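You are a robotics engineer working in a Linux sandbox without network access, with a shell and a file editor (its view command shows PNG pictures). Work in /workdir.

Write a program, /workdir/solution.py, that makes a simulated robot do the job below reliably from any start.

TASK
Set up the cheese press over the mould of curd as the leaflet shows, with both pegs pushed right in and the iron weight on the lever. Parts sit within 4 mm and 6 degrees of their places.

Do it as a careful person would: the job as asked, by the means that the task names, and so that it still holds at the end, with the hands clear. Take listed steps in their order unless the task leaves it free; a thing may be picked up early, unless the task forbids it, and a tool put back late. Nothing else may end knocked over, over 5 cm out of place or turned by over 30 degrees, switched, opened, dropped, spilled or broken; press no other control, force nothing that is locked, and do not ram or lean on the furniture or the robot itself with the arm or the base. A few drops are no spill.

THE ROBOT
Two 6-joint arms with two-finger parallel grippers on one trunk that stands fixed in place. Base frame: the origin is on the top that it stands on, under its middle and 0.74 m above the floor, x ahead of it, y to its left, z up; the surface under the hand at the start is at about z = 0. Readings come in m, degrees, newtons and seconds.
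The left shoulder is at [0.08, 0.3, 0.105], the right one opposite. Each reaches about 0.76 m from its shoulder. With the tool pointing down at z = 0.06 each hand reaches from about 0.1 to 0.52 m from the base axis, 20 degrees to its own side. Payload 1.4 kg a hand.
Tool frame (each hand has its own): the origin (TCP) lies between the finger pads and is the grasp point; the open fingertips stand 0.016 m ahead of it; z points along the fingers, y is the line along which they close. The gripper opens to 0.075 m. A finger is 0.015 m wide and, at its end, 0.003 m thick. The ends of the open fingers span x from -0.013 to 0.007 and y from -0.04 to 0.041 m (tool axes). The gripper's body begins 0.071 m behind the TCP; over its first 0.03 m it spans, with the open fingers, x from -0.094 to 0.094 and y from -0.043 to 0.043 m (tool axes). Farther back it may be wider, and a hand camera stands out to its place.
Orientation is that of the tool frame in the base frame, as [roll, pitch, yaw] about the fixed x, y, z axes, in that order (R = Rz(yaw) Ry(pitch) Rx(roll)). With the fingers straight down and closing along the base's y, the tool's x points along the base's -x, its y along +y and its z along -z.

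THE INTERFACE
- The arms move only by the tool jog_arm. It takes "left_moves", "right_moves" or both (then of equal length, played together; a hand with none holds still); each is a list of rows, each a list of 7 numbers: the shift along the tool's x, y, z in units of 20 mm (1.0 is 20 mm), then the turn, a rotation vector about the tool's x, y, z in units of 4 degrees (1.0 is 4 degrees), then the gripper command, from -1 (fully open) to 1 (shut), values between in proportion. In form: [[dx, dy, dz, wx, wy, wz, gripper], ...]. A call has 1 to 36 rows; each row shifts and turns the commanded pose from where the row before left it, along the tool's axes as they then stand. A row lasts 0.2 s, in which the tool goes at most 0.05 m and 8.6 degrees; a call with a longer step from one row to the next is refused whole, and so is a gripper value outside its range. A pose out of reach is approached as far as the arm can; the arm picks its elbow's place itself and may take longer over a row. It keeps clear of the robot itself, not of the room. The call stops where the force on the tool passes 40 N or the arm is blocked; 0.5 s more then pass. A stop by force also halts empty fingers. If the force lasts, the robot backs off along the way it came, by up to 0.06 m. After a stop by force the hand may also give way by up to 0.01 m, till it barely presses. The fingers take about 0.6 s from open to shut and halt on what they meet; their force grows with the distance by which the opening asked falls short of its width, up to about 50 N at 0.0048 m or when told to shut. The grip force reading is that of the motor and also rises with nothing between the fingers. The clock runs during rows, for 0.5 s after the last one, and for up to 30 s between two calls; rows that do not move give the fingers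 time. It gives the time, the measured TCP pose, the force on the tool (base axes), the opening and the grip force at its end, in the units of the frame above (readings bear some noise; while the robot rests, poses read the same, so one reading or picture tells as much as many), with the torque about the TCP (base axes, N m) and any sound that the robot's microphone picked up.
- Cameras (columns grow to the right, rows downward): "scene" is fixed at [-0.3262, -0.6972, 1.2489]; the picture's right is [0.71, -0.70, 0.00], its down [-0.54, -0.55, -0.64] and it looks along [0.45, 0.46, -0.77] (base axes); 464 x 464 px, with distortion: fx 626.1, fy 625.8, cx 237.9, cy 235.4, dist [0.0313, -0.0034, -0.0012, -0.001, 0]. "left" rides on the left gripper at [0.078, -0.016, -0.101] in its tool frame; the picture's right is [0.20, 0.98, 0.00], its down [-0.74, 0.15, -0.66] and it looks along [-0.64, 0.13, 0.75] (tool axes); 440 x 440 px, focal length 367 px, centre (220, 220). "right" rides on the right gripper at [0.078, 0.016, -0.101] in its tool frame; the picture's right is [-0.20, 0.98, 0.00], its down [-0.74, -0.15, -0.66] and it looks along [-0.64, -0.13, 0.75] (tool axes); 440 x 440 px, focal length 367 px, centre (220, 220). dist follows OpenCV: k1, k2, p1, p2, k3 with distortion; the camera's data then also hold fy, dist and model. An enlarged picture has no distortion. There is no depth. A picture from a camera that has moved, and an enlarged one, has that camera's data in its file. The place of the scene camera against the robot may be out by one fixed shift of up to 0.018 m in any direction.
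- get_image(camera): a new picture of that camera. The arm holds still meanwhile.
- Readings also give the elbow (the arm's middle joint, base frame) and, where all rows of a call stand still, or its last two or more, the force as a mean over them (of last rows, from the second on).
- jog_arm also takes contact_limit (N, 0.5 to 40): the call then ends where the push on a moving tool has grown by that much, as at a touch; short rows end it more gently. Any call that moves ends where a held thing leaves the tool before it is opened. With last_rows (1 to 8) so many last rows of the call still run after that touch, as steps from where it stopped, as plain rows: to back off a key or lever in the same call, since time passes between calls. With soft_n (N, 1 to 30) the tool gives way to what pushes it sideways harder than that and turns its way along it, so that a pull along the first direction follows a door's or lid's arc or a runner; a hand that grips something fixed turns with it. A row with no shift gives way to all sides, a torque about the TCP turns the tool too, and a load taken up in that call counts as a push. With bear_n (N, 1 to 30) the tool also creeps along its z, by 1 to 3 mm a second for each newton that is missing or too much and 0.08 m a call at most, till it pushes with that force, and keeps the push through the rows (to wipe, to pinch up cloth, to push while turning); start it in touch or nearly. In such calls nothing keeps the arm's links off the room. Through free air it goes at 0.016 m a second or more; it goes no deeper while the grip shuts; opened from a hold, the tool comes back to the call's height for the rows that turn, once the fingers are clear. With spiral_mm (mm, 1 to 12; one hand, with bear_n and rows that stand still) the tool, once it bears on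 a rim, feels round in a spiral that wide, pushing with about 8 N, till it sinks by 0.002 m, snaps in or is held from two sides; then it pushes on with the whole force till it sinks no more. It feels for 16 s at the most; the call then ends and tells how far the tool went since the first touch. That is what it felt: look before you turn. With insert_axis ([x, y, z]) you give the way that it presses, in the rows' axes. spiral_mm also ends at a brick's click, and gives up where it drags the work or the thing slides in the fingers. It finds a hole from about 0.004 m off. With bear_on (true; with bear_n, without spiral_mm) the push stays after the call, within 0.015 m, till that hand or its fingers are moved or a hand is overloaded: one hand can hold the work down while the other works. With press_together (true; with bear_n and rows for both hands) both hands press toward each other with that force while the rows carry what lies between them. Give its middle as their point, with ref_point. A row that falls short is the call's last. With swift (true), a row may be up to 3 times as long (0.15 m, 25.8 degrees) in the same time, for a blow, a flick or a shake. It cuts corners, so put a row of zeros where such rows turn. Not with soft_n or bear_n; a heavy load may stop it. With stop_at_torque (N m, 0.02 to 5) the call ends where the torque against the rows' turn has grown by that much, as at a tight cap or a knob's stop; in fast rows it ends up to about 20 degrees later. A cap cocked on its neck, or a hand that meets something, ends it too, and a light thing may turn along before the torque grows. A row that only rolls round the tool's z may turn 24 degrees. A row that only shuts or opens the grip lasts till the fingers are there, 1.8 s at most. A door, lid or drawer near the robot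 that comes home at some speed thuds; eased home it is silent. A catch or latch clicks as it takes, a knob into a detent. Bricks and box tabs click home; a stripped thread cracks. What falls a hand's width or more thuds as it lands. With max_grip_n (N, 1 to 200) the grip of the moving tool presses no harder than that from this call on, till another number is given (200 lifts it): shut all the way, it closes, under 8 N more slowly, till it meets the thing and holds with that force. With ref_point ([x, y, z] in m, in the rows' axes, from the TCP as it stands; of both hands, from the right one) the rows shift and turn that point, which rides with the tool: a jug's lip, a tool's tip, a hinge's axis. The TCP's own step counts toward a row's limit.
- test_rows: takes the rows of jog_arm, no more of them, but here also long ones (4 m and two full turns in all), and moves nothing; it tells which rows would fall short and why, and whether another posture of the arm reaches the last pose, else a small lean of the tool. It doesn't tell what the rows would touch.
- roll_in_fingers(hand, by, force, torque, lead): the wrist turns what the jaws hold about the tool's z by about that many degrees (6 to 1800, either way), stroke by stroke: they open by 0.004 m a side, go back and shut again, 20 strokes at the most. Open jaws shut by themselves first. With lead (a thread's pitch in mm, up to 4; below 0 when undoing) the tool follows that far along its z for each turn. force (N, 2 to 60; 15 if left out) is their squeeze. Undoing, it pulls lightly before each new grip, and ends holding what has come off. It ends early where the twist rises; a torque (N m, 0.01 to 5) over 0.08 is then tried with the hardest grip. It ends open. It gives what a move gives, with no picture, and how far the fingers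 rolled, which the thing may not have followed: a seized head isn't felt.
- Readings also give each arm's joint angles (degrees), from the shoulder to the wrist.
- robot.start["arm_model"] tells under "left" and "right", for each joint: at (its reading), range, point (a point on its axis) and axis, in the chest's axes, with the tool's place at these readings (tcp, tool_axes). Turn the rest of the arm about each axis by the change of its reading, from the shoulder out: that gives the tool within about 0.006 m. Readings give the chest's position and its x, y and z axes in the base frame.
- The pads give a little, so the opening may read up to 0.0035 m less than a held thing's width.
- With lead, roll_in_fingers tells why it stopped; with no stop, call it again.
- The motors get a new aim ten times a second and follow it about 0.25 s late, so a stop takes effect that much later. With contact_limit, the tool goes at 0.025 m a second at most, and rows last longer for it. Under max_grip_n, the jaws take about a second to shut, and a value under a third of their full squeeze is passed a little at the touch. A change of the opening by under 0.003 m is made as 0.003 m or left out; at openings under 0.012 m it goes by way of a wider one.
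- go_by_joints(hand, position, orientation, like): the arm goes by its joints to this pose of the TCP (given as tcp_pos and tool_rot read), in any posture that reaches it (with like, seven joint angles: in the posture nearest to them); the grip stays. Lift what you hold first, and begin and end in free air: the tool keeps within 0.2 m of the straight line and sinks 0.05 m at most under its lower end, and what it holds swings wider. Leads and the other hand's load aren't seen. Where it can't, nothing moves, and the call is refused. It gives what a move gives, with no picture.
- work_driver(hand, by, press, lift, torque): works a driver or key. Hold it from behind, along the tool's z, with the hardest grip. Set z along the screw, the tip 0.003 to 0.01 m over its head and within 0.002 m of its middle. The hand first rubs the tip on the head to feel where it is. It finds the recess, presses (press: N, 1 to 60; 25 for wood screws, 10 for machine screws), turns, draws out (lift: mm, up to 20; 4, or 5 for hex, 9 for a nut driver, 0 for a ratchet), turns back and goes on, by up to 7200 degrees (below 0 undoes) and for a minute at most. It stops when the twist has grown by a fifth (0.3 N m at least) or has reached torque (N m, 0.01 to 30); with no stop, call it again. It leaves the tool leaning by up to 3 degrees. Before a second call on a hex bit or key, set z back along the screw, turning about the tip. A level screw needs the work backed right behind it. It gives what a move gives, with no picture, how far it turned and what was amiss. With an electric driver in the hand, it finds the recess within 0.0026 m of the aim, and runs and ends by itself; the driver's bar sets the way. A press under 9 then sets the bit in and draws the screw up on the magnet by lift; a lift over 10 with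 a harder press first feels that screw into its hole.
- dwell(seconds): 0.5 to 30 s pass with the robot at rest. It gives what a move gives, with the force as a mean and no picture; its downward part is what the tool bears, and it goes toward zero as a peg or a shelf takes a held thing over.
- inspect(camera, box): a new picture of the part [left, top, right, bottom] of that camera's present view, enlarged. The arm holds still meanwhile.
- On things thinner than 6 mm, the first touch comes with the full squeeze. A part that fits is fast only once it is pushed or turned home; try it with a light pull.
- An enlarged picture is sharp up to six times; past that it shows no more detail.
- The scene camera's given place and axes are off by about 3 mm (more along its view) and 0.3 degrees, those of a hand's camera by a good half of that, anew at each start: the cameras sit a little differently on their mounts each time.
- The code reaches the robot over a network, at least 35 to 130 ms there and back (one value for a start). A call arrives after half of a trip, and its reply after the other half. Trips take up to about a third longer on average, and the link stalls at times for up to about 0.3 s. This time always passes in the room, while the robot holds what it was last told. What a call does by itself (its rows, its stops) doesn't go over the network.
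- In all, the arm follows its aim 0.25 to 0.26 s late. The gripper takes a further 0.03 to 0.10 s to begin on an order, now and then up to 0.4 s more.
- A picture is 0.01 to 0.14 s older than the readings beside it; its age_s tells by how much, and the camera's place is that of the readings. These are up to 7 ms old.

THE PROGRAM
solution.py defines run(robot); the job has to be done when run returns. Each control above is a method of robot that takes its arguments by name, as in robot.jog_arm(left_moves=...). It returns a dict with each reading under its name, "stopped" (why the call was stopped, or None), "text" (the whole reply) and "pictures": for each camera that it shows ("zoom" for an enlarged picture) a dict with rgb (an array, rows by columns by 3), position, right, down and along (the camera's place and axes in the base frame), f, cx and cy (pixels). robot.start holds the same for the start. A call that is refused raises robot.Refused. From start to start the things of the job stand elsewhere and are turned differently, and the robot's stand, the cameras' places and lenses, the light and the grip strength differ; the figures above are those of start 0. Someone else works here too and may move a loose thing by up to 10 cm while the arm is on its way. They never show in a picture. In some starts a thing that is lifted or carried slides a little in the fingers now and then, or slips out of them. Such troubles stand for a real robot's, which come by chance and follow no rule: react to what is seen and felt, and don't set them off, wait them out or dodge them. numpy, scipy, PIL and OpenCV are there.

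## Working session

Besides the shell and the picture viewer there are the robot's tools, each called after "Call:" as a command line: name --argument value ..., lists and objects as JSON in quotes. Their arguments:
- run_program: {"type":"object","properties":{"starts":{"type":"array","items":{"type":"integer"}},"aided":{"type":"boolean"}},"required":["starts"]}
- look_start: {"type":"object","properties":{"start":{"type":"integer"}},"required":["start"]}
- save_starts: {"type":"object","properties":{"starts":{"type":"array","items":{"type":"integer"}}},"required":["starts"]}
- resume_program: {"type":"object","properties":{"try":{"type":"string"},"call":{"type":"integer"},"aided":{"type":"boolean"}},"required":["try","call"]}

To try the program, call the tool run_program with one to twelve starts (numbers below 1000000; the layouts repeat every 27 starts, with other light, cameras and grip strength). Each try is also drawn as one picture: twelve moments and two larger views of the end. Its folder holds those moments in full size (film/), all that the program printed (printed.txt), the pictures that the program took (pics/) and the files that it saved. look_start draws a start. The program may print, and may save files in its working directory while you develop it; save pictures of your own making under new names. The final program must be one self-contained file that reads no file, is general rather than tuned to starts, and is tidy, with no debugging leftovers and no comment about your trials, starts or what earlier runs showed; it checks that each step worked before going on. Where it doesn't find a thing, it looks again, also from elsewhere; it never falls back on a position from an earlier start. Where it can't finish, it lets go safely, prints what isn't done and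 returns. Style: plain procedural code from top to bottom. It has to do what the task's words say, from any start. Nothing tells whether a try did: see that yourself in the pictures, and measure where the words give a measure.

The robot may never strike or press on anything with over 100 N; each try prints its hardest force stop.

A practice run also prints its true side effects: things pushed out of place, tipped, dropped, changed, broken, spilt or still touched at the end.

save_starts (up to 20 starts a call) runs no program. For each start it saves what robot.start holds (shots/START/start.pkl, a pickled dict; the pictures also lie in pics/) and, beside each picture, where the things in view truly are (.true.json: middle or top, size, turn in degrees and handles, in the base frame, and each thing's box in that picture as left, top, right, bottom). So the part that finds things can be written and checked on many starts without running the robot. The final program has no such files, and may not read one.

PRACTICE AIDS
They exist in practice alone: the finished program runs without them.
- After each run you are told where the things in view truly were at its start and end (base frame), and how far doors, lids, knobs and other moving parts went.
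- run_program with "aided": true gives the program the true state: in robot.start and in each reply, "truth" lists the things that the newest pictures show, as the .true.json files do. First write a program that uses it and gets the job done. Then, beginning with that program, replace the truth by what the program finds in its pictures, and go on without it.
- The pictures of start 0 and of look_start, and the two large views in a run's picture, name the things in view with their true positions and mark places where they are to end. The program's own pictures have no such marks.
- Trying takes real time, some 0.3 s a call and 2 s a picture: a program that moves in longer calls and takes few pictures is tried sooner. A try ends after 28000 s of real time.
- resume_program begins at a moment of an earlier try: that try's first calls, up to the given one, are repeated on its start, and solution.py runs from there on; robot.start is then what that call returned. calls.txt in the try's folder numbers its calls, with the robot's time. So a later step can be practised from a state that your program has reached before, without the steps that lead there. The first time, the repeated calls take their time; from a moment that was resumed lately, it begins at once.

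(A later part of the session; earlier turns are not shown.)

```bash
cd /workdir; cat src/p1_geometry.py src/p2_shapes.py
```

```text
import itertools

import cv2
import numpy as np
from scipy import ndimage
from scipy.spatial.transform import Rotation

MM = 0.001
DEG = np.pi / 180
UP = np.array([0.0, 0.0, 1.0])
HANDS = ("left", "right")
OTHER = {"left": "right", "right": "left"}


# ---------------------------------------------------------------- poses

def pose(turn=np.eye(3), place=(0, 0, 0)):
    T = np.eye(4)
    T[:3, :3], T[:3, 3] = turn, place
    return T


def shift(x=0.0, y=0.0, z=0.0):
    return pose(place=(x, y, z))


def spin(axis, angle):
    """Turns about axis 0, 1 or 2, for one angle or an array of them."""
    i, j = (axis + 1) % 3, (axis + 2) % 3
    T = np.zeros(np.shape(angle) + (4, 4))
    T[..., axis, axis] = T[..., 3, 3] = 1
    T[..., i, i] = T[..., j, j] = np.cos(angle)
    T[..., j, i] = np.sin(angle)
    T[..., i, j] = -T[..., j, i]
    return T


def inverse(T):
    back = np.array(T)
    back[..., :3, :3] = np.swapaxes(T[..., :3, :3], -1, -2)
    back[..., :3, 3:] = -back[..., :3, :3] @ T[..., :3, 3:]
    return back


def moved(T, by):
    """The pose or poses T, shifted along the room's axes."""
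    return T + np.insert(by, 3, 0, -1)[..., None] * [0, 0, 0, 1]


def apply(T, points):
    return np.asarray(points) @ T[:3, :3].T + T[:3, 3]


def unit(v):
    v = np.asarray(v, float)
    return v / np.maximum(np.linalg.norm(v, axis=-1, keepdims=True), 1e-12)


def axes(z, y, place=(0, 0, 0)):
    """The frame with this z axis and its y axis nearest to the given one."""
    z = unit(z)
    y = unit(y - z * np.dot(y, z))
    return pose(np.stack([np.cross(y, z), y, z], 1), place)


def from_twist(t):
    return pose(Rotation.from_rotvec(t[3:]).as_matrix(), t[:3])


def to_twist(T):
    return np.r_[T[:3, 3], Rotation.from_matrix(T[:3, :3]).as_rotvec()]


def adjoint(T):
    A = np.kron(np.eye(2), T[:3, :3])
    A[:3, 3:] = np.cross(T[:3, 3], T[:3, :3].T).T
    return A


def gap(A, B):
    """The distance and the angle between two poses."""
    t = to_twist(inverse(A) @ B)
    return np.linalg.norm(t[:3]), np.linalg.norm(t[3:])


def between(A, B, share):
    return A @ from_twist(share * to_twist(inverse(A) @ B))


# ---------------------------------------------------------------- the arms

SIDE = {"left": 1.0, "right": -1.0}
UPPER_ARM, FOREARM, WRIST = 0.264, 0.25225, 0.074
CRANK = 13.76 * DEG
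TOOL = np.array([0.044, 0.0, 0.1663])
LOW = np.array([-148, -88, 24, -88, 2, -118]) * DEG
HIGH = np.array([173, 118, 175, 88, 178, 118]) * DEG
OPEN = 0.075
STIFFNESS = np.array([80, 80, 80, 10, 10, 10])
FRICTION = np.array([0.17, 0.28, 0.4, 0.3, 0.4, 0.33]) * DEG


def shoulder(hand):
    return np.array([0.06, 0.3 * SIDE[hand], 0.105])


def links(hand, q):
    """The frames of the six links and of the tool, for one posture or many."""
    s = SIDE[hand]
    q = np.moveaxis(np.asarray(q), -1, 0)
    steps = (shift(*shoulder(hand)) @ spin(2, -s * q[0]),
             shift(x=0.02) @ spin(1, q[1]),
             shift(z=UPPER_ARM) @ spin(1, q[2]),
             shift(-FOREARM * np.sin(CRANK), 0, FOREARM * np.cos(CRANK)) @ spin(1, q[3]),
             shift(z=WRIST) @ spin(0, -s * (q[4] - np.pi / 2)),
             spin(2, -s * q[5]),
             shift(*TOOL))
    return list(itertools.accumulate(steps, np.matmul))


def tool_pose(hand, q):
    return links(hand, q)[-1]


def joints_for(hand, T):
    """Joint angles for one tool pose or many; NaN where it is out of reach."""
    s = SIDE[hand]
    x, y, z = np.moveaxis(T[..., :3, 3] - T[..., :3, :3] @ TOOL - shoulder(hand), -1, 0)
    bearing = np.arctan2(y, x)
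    L = spin(2, -bearing) @ T
    pitch = (np.arctan2(L[..., 0, 2], L[..., 2, 2]) + 1.0) % (2 * np.pi) - 1.0
    L = spin(1, -pitch) @ L
    swing = np.arctan2(-L[..., 1, 2], L[..., 2, 2])
    L = spin(0, -swing) @ L
    roll = np.arctan2(L[..., 1, 0], L[..., 0, 0])
    out = np.hypot(x, y) - 0.02 - WRIST * np.sin(pitch)
    up = z - WRIST * np.cos(pitch)
    c = (out ** 2 + up ** 2 - UPPER_ARM ** 2 - FOREARM ** 2) / (2 * UPPER_ARM * FOREARM)
    bend = np.arccos(np.where((abs(c) <= 1) & (np.hypot(x, y) > 0.05), c, np.nan))
    lean = np.arctan2(out, up) - np.arctan2(FOREARM * np.sin(bend), UPPER_ARM + FOREARM * c)
    elbow = bend + CRANK
    return np.stack([-s * bearing, lean, elbow, pitch - lean - elbow,
                     np.pi / 2 - s * swing, -s * roll], -1)


def joint_lines(hand, frames):
    """The directions of the six joints' axes and a point on each."""
    s = SIDE[hand]
    ways = [sign * F[..., :3, axis] for F, axis, sign in
            zip(frames, (2, 1, 1, 1, 0, 2), (-s, 1, 1, 1, -s, -s))]
    return np.stack(ways, -2), np.stack([F[..., :3, 3] for F in frames[:6]], -2)


def torques(hand, frames, point, force):
    """The joint torques of a force (room axes) at a point (tool axes)."""
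    ways, pivots = joint_lines(hand, frames)
    at = frames[-1][..., :3, :] @ np.r_[point, 1]
    return (np.cross(at[..., None, :] - pivots, force) * ways).sum(-1)


def joint_room(q):
    """How far the joints are from their nearest end."""
    return np.nan_to_num(np.minimum(q - LOW, HIGH - q).min(-1), nan=-1.0)


# ---------------------------------------------------------------- convex solids

def loft(rings, stuff=None, cuts=(), at=np.eye(4), smooth=False):
    """A convex solid through a stack of outlines, less the solids in cuts."""
    V = apply(at, np.array(rings, float) * MM)
    nxt = np.roll(V, -1, 1)
    sides = unit(np.cross(nxt[1:] - V[:-1], V[1:] - nxt[:-1]))
    caps = unit(np.cross(V[[0, -1]], nxt[[0, -1]]).sum(1)) * [[-1], [1]]
    normals = np.vstack([sides.reshape(-1, 3), caps])
    anchors = np.vstack([V[:-1].reshape(-1, 3), V[[0, -1], 0]])
    faces = np.concatenate([np.broadcast_to(caps[0], V[:1].shape), sides,
                            np.broadcast_to(caps[1], V[:1].shape)])
    around = np.stack([V, nxt, faces[:-1], faces[1:]], 2).reshape(-1, 4, 3)
    along = np.stack([V[:-1], V[1:], np.roll(sides, 1, 1), sides], 2).reshape(-1, 4, 3)
    own = np.reshape(rings, (-1, 3)) * MM
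    low, high = own.min(0), own.max(0)
    frame = at @ shift(*(low + high) / 2)
    return {"normals": normals, "offsets": (normals * anchors).sum(1), "stuff": stuff,
            "edges": np.vstack([around, along]), "cuts": cuts, "corners": V.reshape(-1, 3),
            "frame": frame, "middle": frame[:3, 3], "half": (high - low) / 2, "round": smooth}


def block(x, y, levels, *rest, **more):
    """A stack of rectangles (z, length, width) about (x, y); all in mm."""
    signs = ((-1, -1), (1, -1), (1, 1), (-1, 1))
    return loft([[(x + i * a / 2, y + j * b / 2, z) for i, j in signs] for z, a, b in levels],
                *rest, **more)


def box(x, y, z0, z1, length, width, *rest, **more):
    return block(x, y, [(z0, length, width), (z1, length, width)], *rest, **more)


def lathe(x, y, levels, *rest, **more):
    """A stack of circles (z, diameter) about (x, y); all in mm."""
    count = 40 if levels[0][1] > 40 else 16
    turn = np.arange(count) * 2 * np.pi / count
    scale = 1 / (1 + np.cos(np.pi / count))
    return loft([[(x + d * scale * np.cos(a), y + d * scale * np.sin(a), z) for a in turn]
                 for z, d in levels], *rest, smooth=True, **more)


def bore(x, z, length, diameter):
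    """A round hole along y."""
    return lathe(0, 0, [(-length / 2, diameter), (length / 2, diameter)],
                 at=shift(x * MM, 0, z * MM) @ spin(0, -np.pi / 2))


def crossing(solid, origin, rays):
    """Where rays from one origin enter and leave a convex solid."""
    slope = rays @ solid["normals"].T
    slope[abs(slope) < 1e-12] = 1e-12
    t = (solid["offsets"] - solid["normals"] @ origin) / slope
    return np.where(slope < 0, t, -np.inf).max(1), np.where(slope > 0, t, np.inf).min(1)


def first_hit(solid, origin, rays):
    enter, leave = crossing(solid, origin, rays)
    for cut in solid["cuts"]:
        a, b = crossing(cut, origin, rays)
        enter = np.where((a < enter + 1e-5) & (b > enter), b, enter)
    return np.where((enter < leave - 1e-5) & (leave > 0), np.maximum(enter, 0), np.inf)
# ---------------------------------------------------------------- the things, in mm

def post_solids(stuff, slot, drilled):
    low = [bore(0, 14.5, 23.7, 8.8)] if drilled else []
    high = [bore(0, 215.6, 29.8, 8.8)] if drilled else []
    tines = [block(0, y, [(slot, 23.7, 8.4), (234.2, 23.7, 8.4), (238, 19, 3.6)], stuff, high)
             for y in (-10.7, 10.7)]
    return [block(0, 0, [(0, 14.8, 18.7), (3.8, 19.8, 23.7), (29.7, 19.8, 23.7)], stuff, low),
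            box(0, 0, 29.7, 148.4, 29.3, 35.5, stuff),
            box(0, 0, 148.4, slot, 23.7, 29.8, stuff)] + tines


def peg_solids(stuff, length):
    return [lathe(0, 0, [(-23, 14.4), (-20, 17.8), (-3, 17.8), (0, 14.4)], stuff),
            lathe(0, 0, [(0, 8), (length - 8, 8), (length, 2)], "brass")]


def cup_solids(stuff, levels, floor, inside):
    return [lathe(0, 0, levels, stuff, [lathe(0, 0, [(floor, inside), (levels[-1][0], inside)])])]


def pairs(a, b):
    return list(itertools.product((-a, a), (-b, b)))


SHAPES = {
    "base": [box(0, 0, 16, 46, 340, 112, "wood",
                 [box(x, 0, 16, 46, 20, 24) for x in (-130, 20)] + [bore(-130, 31, 112, 8.8)])]
    + [box(x, 0, 0, 16, 24, 132, "wood") for x in (-158, 158)]
    + [lathe(x - 55, y, [(46, 7.8), (50, 7.8), (53, 4)], "brass") for x, y in pairs(40.4, 40.4)],
    "dish": cup_solids("steel", [(0, 100), (2, 104), (18, 104)], 4, 96.7),
    "mould": cup_solids("white", [(0, 83), (72, 83)], 48, 75.5),
    "follower": [lathe(0, 0, [(0, 67), (4, 73), (15, 73)], "pale"),
                 lathe(0, 0, [(15, 29.4), (38, 29.4)], "pale")],
    "drilled post": post_solids("dark", 205.3, True),
    "plain post": post_solids("wood", 199, False),
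    "long peg": peg_solids("red", 81),
    "rail": [box(0, 0, 0, 15.7, 204, 48, "wood",
                 [box(x, 0, 0, 15.7, 25, 31) for x in (-75, 75)] + [box(0, 0, 0, 15.7, 19, 19)])],
    "ram": [block(0, 0, [(0, 14, 14), (3.5, 18, 18), (82.5, 18, 18), (86, 14, 14)], "pale")],
    "lever": [box(0, 0, 11.3, 33, 313.6, 12, "wood", [bore(-132.2, 22.5, 12, 8.8)]),
              box(-150.8, 0, -0.5, 11.3, 12, 12, "wood"),
              lathe(139, 0, [(33, 36), (36, 36)], "brass"),
              lathe(139, 0, [(36, 7.9), (59, 7.9), (63, 2)], "brass")],
    "short peg": peg_solids("blue", 39),
    "weight": cup_solids("iron", [(0, 50), (33, 50)], 0, 13),
    "rack": [box(0, 0, 0, 34.3, 190, 50, "pale",
                 [box(70, 0, 4, 34.3, 20, 20)] + [box(x, 0, 4, 34.3, 22, 26) for x in (0, -70)])],
    "peg block": [box(0, 0, 0, 44.3, 99.6, 89.6, "pale")],
    "cradle": [box(0, 0, 0, 3, 240, 36, "pale")]
    + [box(x, y, 3, 26.2, 20, 11, "pale") for x, y in pairs(110, 12.6)],
    "leaflet": [block(0, 0, [(0, 420, 193), (265, 420, 2)], "paper")],
}


def cup_outline(floor, height, diameter):
    wall = [box(diameter / 2 - 2, 0, 0, height, 4, diameter / 5, at=spin(2, a))
            for a in np.arange(16) * np.pi / 8]
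    return [lathe(0, 0, [(0, diameter), (floor, diameter)])] + wall


BASE_OUTLINE = ([box(-81.5, 0, 16, 46, 177, 112), box(101.5, 0, 16, 46, 137, 112)]
                + [box(20, y, 16, 46, 26, 42) for y in (-35, 35)] + SHAPES["base"][1:])
OUTLINES = dict(SHAPES, base=BASE_OUTLINE, dish=cup_outline(4, 18, 104),
                mould=cup_outline(48, 72, 83),
                leaflet=[box(0, 0, 53 * k, 53 * k + 53, 420, 193 - 38 * k) for k in range(5)])
CORNERS = {name: np.vstack([s["corners"] for s in solids]) for name, solids in SHAPES.items()}
MIDDLE = {name: (c.min(0) + c.max(0)) / 2 for name, c in CORNERS.items()}
ROUND = ("dish", "mould", "follower", "weight", "long peg", "short peg")
UPRIGHT = ("dish", "mould", "follower", "weight", "base")
```

```bash
cd /workdir; cat src/p3_paths.py src/p4_fitting.py
```

```text
# ---------------------------------------------------------------- keeping clear

def row_of_balls(a, b, count):
    return np.linspace(a, b, count) * MM


FINGER_BALLS = np.array([(0, 1.5, 12, 4), (2, 3, 2, 5), (-9, 3, 1, 5), (1, 4, -10, 6),
                         (-12, 4, -11, 7), (-23, 4, -13, 6), (-1, 6, -24, 8), (-18, 6, -25, 9),
                         (-36, 6, -27, 8), (-4, 10, -42, 12), (-28, 10, -42, 12),
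                         (-52, 10, -44, 12), (-4, 11, -60, 13), (-30, 11, -60, 13),
                         (-58, 11, -58, 13), (-82, 11, -58, 14)]) * MM
LINK_BALLS = {1: row_of_balls((0, 0, 40, 45), (0, 0, 264, 50), 6),
              2: row_of_balls((-55, 0, 10, 45), (-60, 0, 245, 42), 7),
              3: np.array([(-40, 0, 35, 42), (-62, 0, 74, 40), (0, 0, 45, 38)]) * MM}
TRUNK_BALLS = np.vstack([row_of_balls((0, 0, 30, 60), (-150, 0, 520, 40), 9),
                         row_of_balls((-150, 0, 580, 40), (-100, 0, 800, 80), 4)])
WALL = 0.73
LEVERS = np.array([0.5, 0.5, 0.4, 0.3, 0.25, 0.15])


def hand_balls(hand, opening):
    """Balls (x, y, z, radius) that fill the gripper, in the tool's frame; fingers first."""
    finger = FINGER_BALLS + [0, opening / 2, 0, 0]
    body = [(x, y, -70, 15) for x in (-80, -56, -32, -8) for y in (-30, 0, 30)]
    camera = [(85, -17 * SIDE[hand], -109, 20), (-84, 0, -92, 16)]
    return np.vstack([np.stack([finger, finger * [1, -1, 1, 1]], 1).reshape(-1, 4),
                      np.array(body + camera) * MM,
                      row_of_balls((-44, 0, -95, 32), (-44, 0, -170, 34), 4),
                      row_of_balls((0, -6 * SIDE[hand], -112, 10),
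                                   (60, -14 * SIDE[hand], -112, 10), 4)])


# The nearer to the fingertips, the less room a ball of the hand needs at a grasp.
NIMBLE = np.repeat([4.0, 2.0, 1.0], [6, 12, 36])


def part_balls(name):
    balls = []
    for solid in SHAPES[name]:
        half = solid["half"]
        radius = np.clip(half.min(), 0.004, 0.018 if solid["round"] else 0.012)
        grid = np.array(list(itertools.product(*[
            np.linspace(-h, h, int(np.ceil(h / radius / 0.9)) + 1)
            for h in np.maximum(half - radius, 0)])))
        if solid["round"] and half[0] > radius:
            reach = np.maximum(np.hypot(grid[:, 0], grid[:, 1]), half[0] - radius)
            grid[:, :2] *= ((half[0] - radius) / reach)[:, None]
        balls.append(np.c_[grid + solid["middle"], np.full(len(grid), radius)])
    return np.vstack(balls)


def placed(frames, balls):
    centres = balls[..., :3] @ np.swapaxes(frames[..., :3, :3], -1, -2) + frames[..., None, :3, 3]
    return np.concatenate([centres, np.broadcast_to(balls[..., 3:], centres[..., :1].shape)], -1)


def arm_balls(frames):
    return np.concatenate([placed(frames[k], LINK_BALLS[k]) for k in LINK_BALLS], -2)


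def stand_balls(hand):
    y = 300 * SIDE[hand]
    return np.vstack([row_of_balls((60, y - 66, 15, 58), (60, y + 66, 15, 58), 5),
                      row_of_balls((64, y, 60, 55), (69, y, 105, 60), 2)])


def obstacles(things):
    """Boxes and upright cylinders round the solids of the (name, pose) pairs."""
    solids = [(solid, T) for name, T in things for solid in OUTLINES[name]]
    frames = [inverse(T @ solid["frame"])[:3] for solid, T in solids]
    return frames, [solid["half"] for solid, _ in solids], [solid["round"] for solid, _ in solids]


def room_to_things(balls, boxes, nimble=1.0):
    """The least distance from each set of balls to the obstacles, up to 0.1 m."""
    least = np.full(len(balls), 0.1)
    low = (balls[..., :3] - balls[..., 3:]).min(1)
    high = (balls[..., :3] + balls[..., 3:]).max(1)
    for frame, half, is_round in zip(*boxes):
        middle, extent = -frame[:, :3].T @ frame[:, 3], abs(frame[:, :3].T) @ half
        apart = np.maximum(low - middle - extent, middle - extent - high).max(1)
        near = apart < np.minimum(least, 0.06)
        if near.any():
            p = abs(balls[near, :, :3] @ frame[:, :3].T + frame[:, 3])
            if is_round:
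                p[..., 0], p[..., 1] = np.hypot(p[..., 0], p[..., 1]), 0
            p = np.maximum(p - half, 0)
            distance = np.sqrt(np.einsum("ijk,ijk->ij", p, p)) - balls[near, :, 3]
            least[near] = np.minimum(least[near], (distance * nimble).min(1))
    return least


def room_between(a, b):
    """The least distance between two sets of balls."""
    square = ((a[..., :3] ** 2).sum(-1)[..., None] + (b[..., :3] ** 2).sum(-1)[..., None, :]
              - 2 * a[..., :3] @ np.swapaxes(b[..., :3], -1, -2))
    return (np.sqrt(abs(square)) - a[..., 3:] - b[..., None, :, 3]).min((-1, -2))


def body_balls(w, hand, q):
    """The balls of an arm, its hand and what it holds."""
    T, frames = arm_pose(w, hand, q)
    return np.concatenate([arm_balls(frames), placed(T, laden_balls(w, hand))], -2)


def laden_balls(w, hand):
    balls, name = hand_balls(hand, w["opening"][hand]), w["held"][hand]
    if name and w["frames"][name][0] == hand:
        return np.vstack([balls, placed(w["frames"][name][1], part_balls(name))])
    return balls


def space_for(w, hand, *but, alone=False):
    """What a hand has to keep clear of; alone leaves out the other arm."""
    other = OTHER[hand]
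    robot = [TRUNK_BALLS, stand_balls(other)]
    if not alone:
        robot.append(body_balls(w, other, w["q"][other]))
    return {"w": w, "hand": hand, "balls": laden_balls(w, hand), "robot": np.vstack(robot),
            "boxes": obstacles(things(w, w["held"][hand], *but)), "nimble": 1.0}


def room(space, q):
    """The free distance round the arm, its hand and its load, for many postures."""
    w, hand = space["w"], space["hand"]
    T, frames = arm_pose(w, hand, np.nan_to_num(q))
    arm, tool = arm_balls(frames), placed(T @ w["frames"][hand][1], space["balls"])
    robot = np.minimum.reduce([room_between(tool, space["robot"]) - 0.005,
                               room_between(arm[:, 2:], space["robot"]) - 0.005,
                               room_between(tool, stand_balls(hand)),
                               room_between(tool, arm[:, :9])])
    floor = ((tool[..., 2] - tool[..., 3]) * space["nimble"]).min(1)
    wall = WALL - (tool[..., 0] + tool[..., 3]).max(1)
    arm_floor = (arm[:, 2:, 2] - arm[:, 2:, 3]).min(1)
    return np.minimum.reduce([room_to_things(tool, space["boxes"], space["nimble"]), robot, floor,
                              wall, arm_floor, room_to_things(arm, space["boxes"]) - 0.005])


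def fine_steps(a, b, step):
    count = int(np.linalg.norm((b - a) * LEVERS) / step) + 2
    return np.linspace(a, b, count)


def find_path(space, start, goal, wanted, upright=None):
    """A list of postures from start to goal that keeps clear, or None."""
    hand, rng = space["hand"], space["w"]["rng"]
    ends = np.array([start, goal])
    at_ends = room(space, ends)

    def passable(a, b):
        q = fine_steps(a, b, 0.018)
        away = np.linalg.norm((q[:, None] - ends) * LEVERS, axis=2)
        need = np.minimum(wanted, (at_ends - 0.002 + 0.2 * away).min(1))
        T = tool_pose(hand, q)
        good = abs(np.nan_to_num(joints_for(hand, T), nan=9) - q).max(1) < 0.01
        if upright is not None:
            good &= (T[:, :3, :3] @ upright)[:, 2] > np.cos(20 * DEG)
        return good.all() and (room(space, q) >= need).all()

    def sample(attempt):
        if attempt % 4 == 3 and upright is None:
            return rng.uniform(LOW, HIGH) * [0.7, 0.8, 1, 1, 1, 1]
        tree = trees[rng.integers(2)]
        q = tree[rng.integers(len(tree))][0]
        toward = ends[rng.integers(2)] - q
        q = q + rng.uniform() ** 2 * toward + rng.normal(0, 0.25 * rng.uniform(), 6)
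        T = moved(tool_pose(hand, q), rng.uniform(0, 0.15) * UP)
        if upright is not None:
            T[:3, :3] = Rotation.from_rotvec(np.cross(T[:3, :3] @ upright, UP)).as_matrix() @ T[:3, :3]
        higher = joints_for(hand, T)
        return q if np.isnan(higher).any() else higher

    path = [start, goal] if passable(start, goal) else None
    trees = [[(start, None)], [(goal, None)]]
    for attempt in range(0 if path else 400):
        q = np.clip(sample(attempt), LOW + 0.06, HIGH - 0.06)
        if room(space, q[None])[0] < wanted / 2:
            continue
        joined = []
        for tree in trees:
            nodes = np.array([node for node, _ in tree])
            for k in np.argsort(np.linalg.norm((nodes - q) * LEVERS, axis=1))[:2]:
                if passable(nodes[k], q):
                    tree.append((q, tree[k]))
                    joined.append(tree[-1])
                    break
        if len(joined) == 2:
            halves = [[], []]
            for half, node in zip(halves, joined):
                while node:
                    half.append(node[0])
                    node = node[1]
            path = halves[0][::-1] + halves[1][1:]
            break
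    for _ in range(12 if path and len(path) > 2 else 0):
        i, j = sorted(rng.choice(len(path), 2, replace=False))
        if j > i + 1 and passable(path[i], path[j]):
            path = path[:i + 1] + path[j:]
    return path
# ---------------------------------------------------------------- fitting shapes to pictures

WARMTH = {"wood": 2, "dark": 2, "pale": 2, "brass": 3, "red": 2, "blue": -2}
LIGHTNESS = {"white": 1, "paper": 1, "iron": -1, "table": 0}


def all_edges(solids):
    """Rows of (start, end, normal, normal), and which of them belong to holes."""
    cuts = {id(cut): cut for solid in solids for cut in solid["cuts"]}
    edges = [solid["edges"] for solid in solids] + [cut["edges"] for cut in cuts.values()]
    hollow = np.repeat(np.arange(len(edges)) >= len(solids), [len(e) for e in edges])
    return np.vstack(edges), hollow


def make_view(picture):
    rgb = picture["rgb"].astype(np.float32)
    log = np.log(cv2.GaussianBlur(rgb, (0, 0), 0.8) + 12)
    return {"rgb": cv2.GaussianBlur(rgb, (0, 0), 0.6), "f": picture["f"], "size": len(rgb),
            "centre": np.array([picture["cx"], picture["cy"]]) - 0.5, "maps": {},
            "tones": np.dstack([log.mean(2), log[..., 0] - log[..., 2], log[..., 0] - log[..., 1]])}


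def pixels(view, points):
    return points[..., :2] / np.maximum(points[..., 2:], 1e-3) * view["f"] + view["centre"]


def rays_through(view, uv):
    return np.c_[(uv - view["centre"]) / view["f"], np.ones(len(uv))]


def in_frame(view, uv, border=3):
    return ((uv > border) & (uv < view["size"] - 1 - border)).all(-1)


def cast(scenery, rays):
    """Depth, stuff and name of what each ray from the camera meets first."""
    depth = np.full(len(rays), 9.0)
    stuff = np.full(len(rays), "", object)
    owner = np.full(len(rays), "", object)
    ways = unit(rays)
    for name, solids, T in scenery:
        back = inverse(T)
        for solid in solids:
            middle = apply(T, solid["middle"])
            aside = middle @ middle - np.maximum(ways @ middle, 0) ** 2
            near = np.flatnonzero(aside < solid["half"] @ solid["half"])
            if len(near):
                t = first_hit(solid, back[:3, 3], rays[near] @ T[:3, :3])
                hit = t < depth[near]
                depth[near[hit]], stuff[near[hit]], owner[near[hit]] = t[hit], solid["stuff"], name
    return depth, stuff, owner


def edge_marks(view, name, T, others, count, anywhere=False):
    """Points on the edges of a part that the camera can see, with the contrast due there."""
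    edges, hollow = EDGES[name]
    sight = inverse(T)[:3, 3] - edges[:, :2].mean(1)
    facing = np.einsum("ijk,ik->ij", edges[:, 2:], sight) > 0
    sharp = (edges[:, 2] * edges[:, 3]).sum(1) < 0.9
    use = np.where(hollow, sharp, (facing[:, 0] != facing[:, 1]) | (sharp & facing[:, 0]))
    ends = apply(T, edges[:, :2])
    use &= ends[..., 2].max(1) > 0.03
    length = use * view["f"] / np.maximum(ends[..., 2].mean(1), 0.05) * np.linalg.norm(
        np.cross(ends[:, 1] - ends[:, 0], unit(ends.mean(1))), axis=1)
    total = np.r_[0, np.cumsum(length)]
    stations = np.arange(0.7, total[-1], 1.5)
    index = np.searchsorted(total, stations) - 1
    share = (stations - total[index]) / length[index]
    X = ends[index, 0] + share[:, None] * (ends[index, 1] - ends[index, 0])
    keep = np.flatnonzero((X[:, 2] > 0.03) & (anywhere | in_frame(view, pixels(view, X))))
    stride = len(keep) // (2 * count) + 1
    keep = keep[::stride]
    index, share, X = index[keep], share[keep], X[keep]
    uv = pixels(view, X)
    tangent = unit(pixels(view, X + 1e-4 * unit(ends[index, 1] - ends[index, 0])) - uv)
    normal = tangent[:, ::-1] * [1, -1]
    rays = rays_through(view, np.vstack([uv - normal, uv, uv + normal]))
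    depth, stuff, owner = (a.reshape(3, -1) for a in cast(others + [(name, SHAPES[name], T)], rays))
    bend = abs(X[:, 2] / depth[0] + X[:, 2] / depth[2] - 2) * view["f"]
    mine = owner[::2] == name
    seen = (depth[1] > X[:, 2] - 0.001) & mine.any(0) & (bend > 0.05)
    seen &= (mine | (depth[::2] > X[:, 2] - 0.004)).all(0)
    warm = np.array([WARMTH.get(b, 0) - WARMTH.get(a, 0) for a, b in stuff[::2].T])
    light = np.array([LIGHTNESS.get(b, np.nan) - LIGHTNESS.get(a, np.nan) for a, b in stuff[::2].T])
    kind = np.where(abs(warm) > 1, 1, np.where(abs(light) > 0, 2, 0))
    flip = np.where(kind == 1, warm < 0, (kind == 2) & (light < 0))
    marks = {"X": X, "normal": np.where(flip[:, None], -normal, normal), "kind": kind,
             "index": index, "share": share,  # DEV
             "outline": mine[0] != mine[1], "length": np.full(len(X), 1.5 * stride),
             "outward": np.where(flip, -1, 1) * (mine[0] * 1 - mine[1])}
    return {key: value[seen] for key, value in marks.items()}


def edge_maps(view, blur):
    """Edge directions as complex pictures: any edge, toward warm, toward light."""
    if 0 not in view["maps"]:
        tones = view["tones"]
        g = (cv2.Sobel(tones, -1, 1, 0) + 1j * cv2.Sobel(tones, -1, 0, 1)) / 8
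        power = abs(g[..., 0]) ** 2 + 0.5 * abs(g[..., 1]) ** 2
        maps = [(g[..., 0] ** 2 + 0.5 * g[..., 1] ** 2) / (power + 0.035 ** 2),
                g[..., 1] / np.hypot(abs(g[..., 1]), 0.07),
                g[..., 0] / np.hypot(abs(g[..., 0]), 0.07)]
        view["maps"][0] = np.array(maps, np.complex64)
    if blur not in view["maps"]:
        maps = view["maps"][0].view(np.float32).reshape(3, view["size"], -1, 2)
        maps = np.array([cv2.GaussianBlur(m, (0, 0), blur) for m in maps]).view(np.complex64)[..., 0]
        maps *= np.hypot(1, 0.7 * blur)
        maps[:, [0, -1]] = maps[:, :, [0, -1]] = 0
        view["maps"][blur] = maps
    return view["maps"][blur]


def edge_support(view, marks, uv, blur):
    """How well the picture's edges agree with marks that fall at uv (sets, marks, 2)."""
    way = marks["normal"] @ [1, -1j]
    way = np.where(marks["kind"] == 0, way ** 2 * np.where(marks["outline"], 1, 0.6), way)
    u, v = np.moveaxis(np.clip(uv + 0.5, 0, view["size"] - 1).astype(int), -1, 0)
    return np.minimum((edge_maps(view, blur)[marks["kind"], v, u] * way).real, 1).mean(-1)


def pixel_motion(view, T, X):
    """How the pixels of points X move with a small twist of the part at T."""
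    local = apply(inverse(T), X)
    motion = np.concatenate([np.broadcast_to(np.eye(3), (len(X), 3, 3)),
                             np.cross(np.eye(3), local[:, None])], 1) @ T[:3, :3].T
    slope = X[:, None, :2] / X[:, None, 2:]
    return (motion[..., :2] - slope * motion[..., 2:]) * view["f"] / X[:, None, 2:]


def coarse_twists(view, marks, T, root, rng):
    """The likeliest twists (in units of root's columns) that lay the marks on edges."""
    motion = np.einsum("nik,ij->jnk", pixel_motion(view, T, marks["X"]), root).reshape(6, -1)
    basis, reach, _ = np.linalg.svd(motion, full_matrices=False)
    reach = reach / np.sqrt(len(marks["X"]))
    uv = pixels(view, marks["X"])
    blurs = [b for b in (12, 8, 5, 3, 2, 1.2) if b < max(reach[0] / 2.5, 1.3)][-5:]
    z = rng.normal(size=(2500 if len(blurs) > 1 else 500, 6)) * np.where(reach > blurs[0] / 2, 1.3, 0)
    z[0] = 0
    for step, blur in enumerate(np.repeat(blurs, 2)):
        moved = uv + (z @ basis.T @ motion).reshape(len(z), -1, 2)
        score = edge_support(view, marks, moved, blur) - 0.006 * (z ** 2).sum(1)
        order = np.argsort(-score)[:40]
        best = z[order]
        jitter = np.minimum(0.6, (0.8 if step % 2 else 1.2) * blur / np.maximum(reach, 1e-6))
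        z = np.vstack([best, best[(rng.random(600) ** 2 * 40).astype(int)]
                       + rng.normal(size=(600, 6)) * jitter * rng.random((600, 1))])
    apart = np.linalg.norm((best - best[0]) * reach, axis=1) > 3
    return np.vstack([best[:1], best[apart][:1]]) @ basis.T


def edge_offsets(view, marks, span):
    """The offsets and strengths of the picture's edges across each mark."""
    steps = np.arange(-span - 2, span + 2.1, 0.5)
    normal = marks["normal"][:, None, None]
    uv = (pixels(view, marks["X"])[:, None, None] + steps[:, None, None] * normal
          + np.array([-1.3, 0, 1.3])[:, None] * normal[..., ::-1] * [1, -1]).astype(np.float32)
    rgb, tones = (cv2.remap(view[key], uv.reshape(len(uv), -1, 2), None, cv2.INTER_CUBIC,
                            borderMode=cv2.BORDER_REPLICATE).reshape(len(uv), -1, 3, 3).mean(2)
                  for key in ("rgb", "tones"))
    slope = np.linalg.norm(rgb[:, 2:] - rgb[:, :-2], axis=2)
    before, here, after = slope[:, 2:-4], slope[:, 3:-3], slope[:, 4:-2]
    peak = (here >= before) & (here > after)
    offset = steps[4:-4] + 0.25 * (after - before) / np.maximum(2 * here - before - after, 1e-6)
    step = tones[:, 7:-1] - tones[:, 1:-7]
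    plain = np.hypot(step[..., 0], 0.7 * step[..., 1])
    kind = marks["kind"][:, None]
    size = np.where(kind == 1, np.maximum(step[..., 1] + 0.25 * abs(step[..., 0]), 0),
                    np.where(kind == 2, np.maximum(step[..., 0], 0), plain))
    strength = size ** 2 / (size ** 2 + np.where(kind == 0, 0.09, 0.16) ** 2)
    return np.where(peak, offset, 0), strength * peak


def settle(view, name, prior, root, z, others):
    """Refines a twist from the prior pose till the part's edges lie on the picture's."""
    for span, widths in ((5, (2.5, 1.8, 1.3)), (3, (1.2, 0.9, 0.8))):
        T = prior @ from_twist(root @ z[:6])
        marks = edge_marks(view, name, T, others, 260)
        if len(marks["X"]) < 12:
            return None
        scale = np.clip(0.0004 * view["f"] / marks["X"][:, 2].mean(), 1, 2)
        offset, strength = edge_offsets(view, marks, round(span * scale))
        rows = np.einsum("nik,nk->ni", pixel_motion(view, T, marks["X"]), marks["normal"])
        swell = marks["outward"] * np.hypot(0.3, 0.0002 * view["f"] / marks["X"][:, 2])
        A, start = np.c_[rows @ root, swell], np.r_[z[:6], 0]
        z = start
        noise = np.hypot(0.35, 0.00015 * view["f"] / marks["X"][:, 2])
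        noise *= np.sqrt(max(len(A) / 25, 1))
        for width in np.repeat(widths, 2) * scale:
            miss = offset - (A @ (z - start))[:, None]
            match = strength / (1 + (miss / width) ** 2) ** 2
            found = offset[np.arange(len(A)), match.argmax(1)]
            match = match.max(1)
            weight = match * np.where(marks["outline"], 1, 0.7) / noise ** 2
            z = np.linalg.solve(A.T * weight @ A + np.eye(7), A.T * weight @ (found + A @ start))
    worth = np.where(marks["outline"], 1, 0.4)
    return {"pose": prior @ from_twist(root @ z[:6]), "surprise": np.linalg.norm(z),
            "middle": apply(inverse(T), marks["X"].mean(0)), "swell": swell * np.sqrt(weight),
            "quality": match @ worth / worth.sum(), "length": marks["length"].sum(),
            "count": match.sum(),  # DEV
            "marks": marks, "found": found, "weight": weight, "about": T, "match": match,  # DEV
            "rows": rows * np.sqrt(weight)[:, None],
            "values": (found + A @ start) * np.sqrt(weight)}


def fit_part(view, name, prior, spread, others, rng):
    """Fits a part near its prior pose in the camera's frame; None if too little shows."""
    values, vectors = np.linalg.eigh(spread)
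    root = vectors * np.sqrt(np.maximum(values, 1e-14))
    marks = edge_marks(view, name, prior, others, 110)
    if len(marks["X"]) < 12:
        return None
    fits = [settle(view, name, prior, root, z, others)
            for z in coarse_twists(view, marks, prior, root, rng)]
    return max((f for f in fits if f), key=lambda f: f["quality"] - 0.004 * f["surprise"] ** 2,
               default=None)


def finger_solids(opening):
    levels = [(-61, -96, 24), (-47, -96, 24), (-38, -62, 19), (-15, -33, 9), (17, -6, 4)]
    solids = []
    for side in (1, -1):
        rings = [[(x, -0.5 * side, z), (8, -0.5 * side, z), (8, y * side, z), (x, y * side, z)][::side]
                 for z, x, y in levels]
        solids += [loft(rings[k:k + 2], "robot", at=shift(y=side * opening / 2)) for k in range(4)]
    return solids


HAND_SOLIDS = [box(-43, 0, -84, -56, 106, 126, "robot"), box(-44, 0, -200, -84, 64, 64, "robot")]
LINK_SOLIDS = {0: [box(10, 0, -105, 45, 100, 90, "robot")], 1: [box(0, 0, 0, 305, 85, 95, "robot")],
               2: [box(-55, 0, -35, 285, 85, 85, "robot")], 3: [box(-30, 0, -30, 112, 140, 85, "robot")]}
STALK = [box(45, 0, -128, -94, 120, 60, "robot")]
TRUNK = [box(0, 0, 0, 110, 110, 110, "robot"),
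         box(0, 0, 60, 590, 60, 60, "robot", at=spin(1, -0.29)),
         box(-120, 0, 540, 800, 170, 150, "robot")]
TABLE = [box(330, 0, -30, -0.3, 900, 2000, "table")]
EDGES = {name: all_edges(solids) for name, solids in SHAPES.items()}
# The dish's walls mirror what is round them: only its rim shows reliably.
EDGES["dish"] = tuple(part[EDGES["dish"][0][:, :2, 2].min(1) > 0.017] for part in EDGES["dish"])
```

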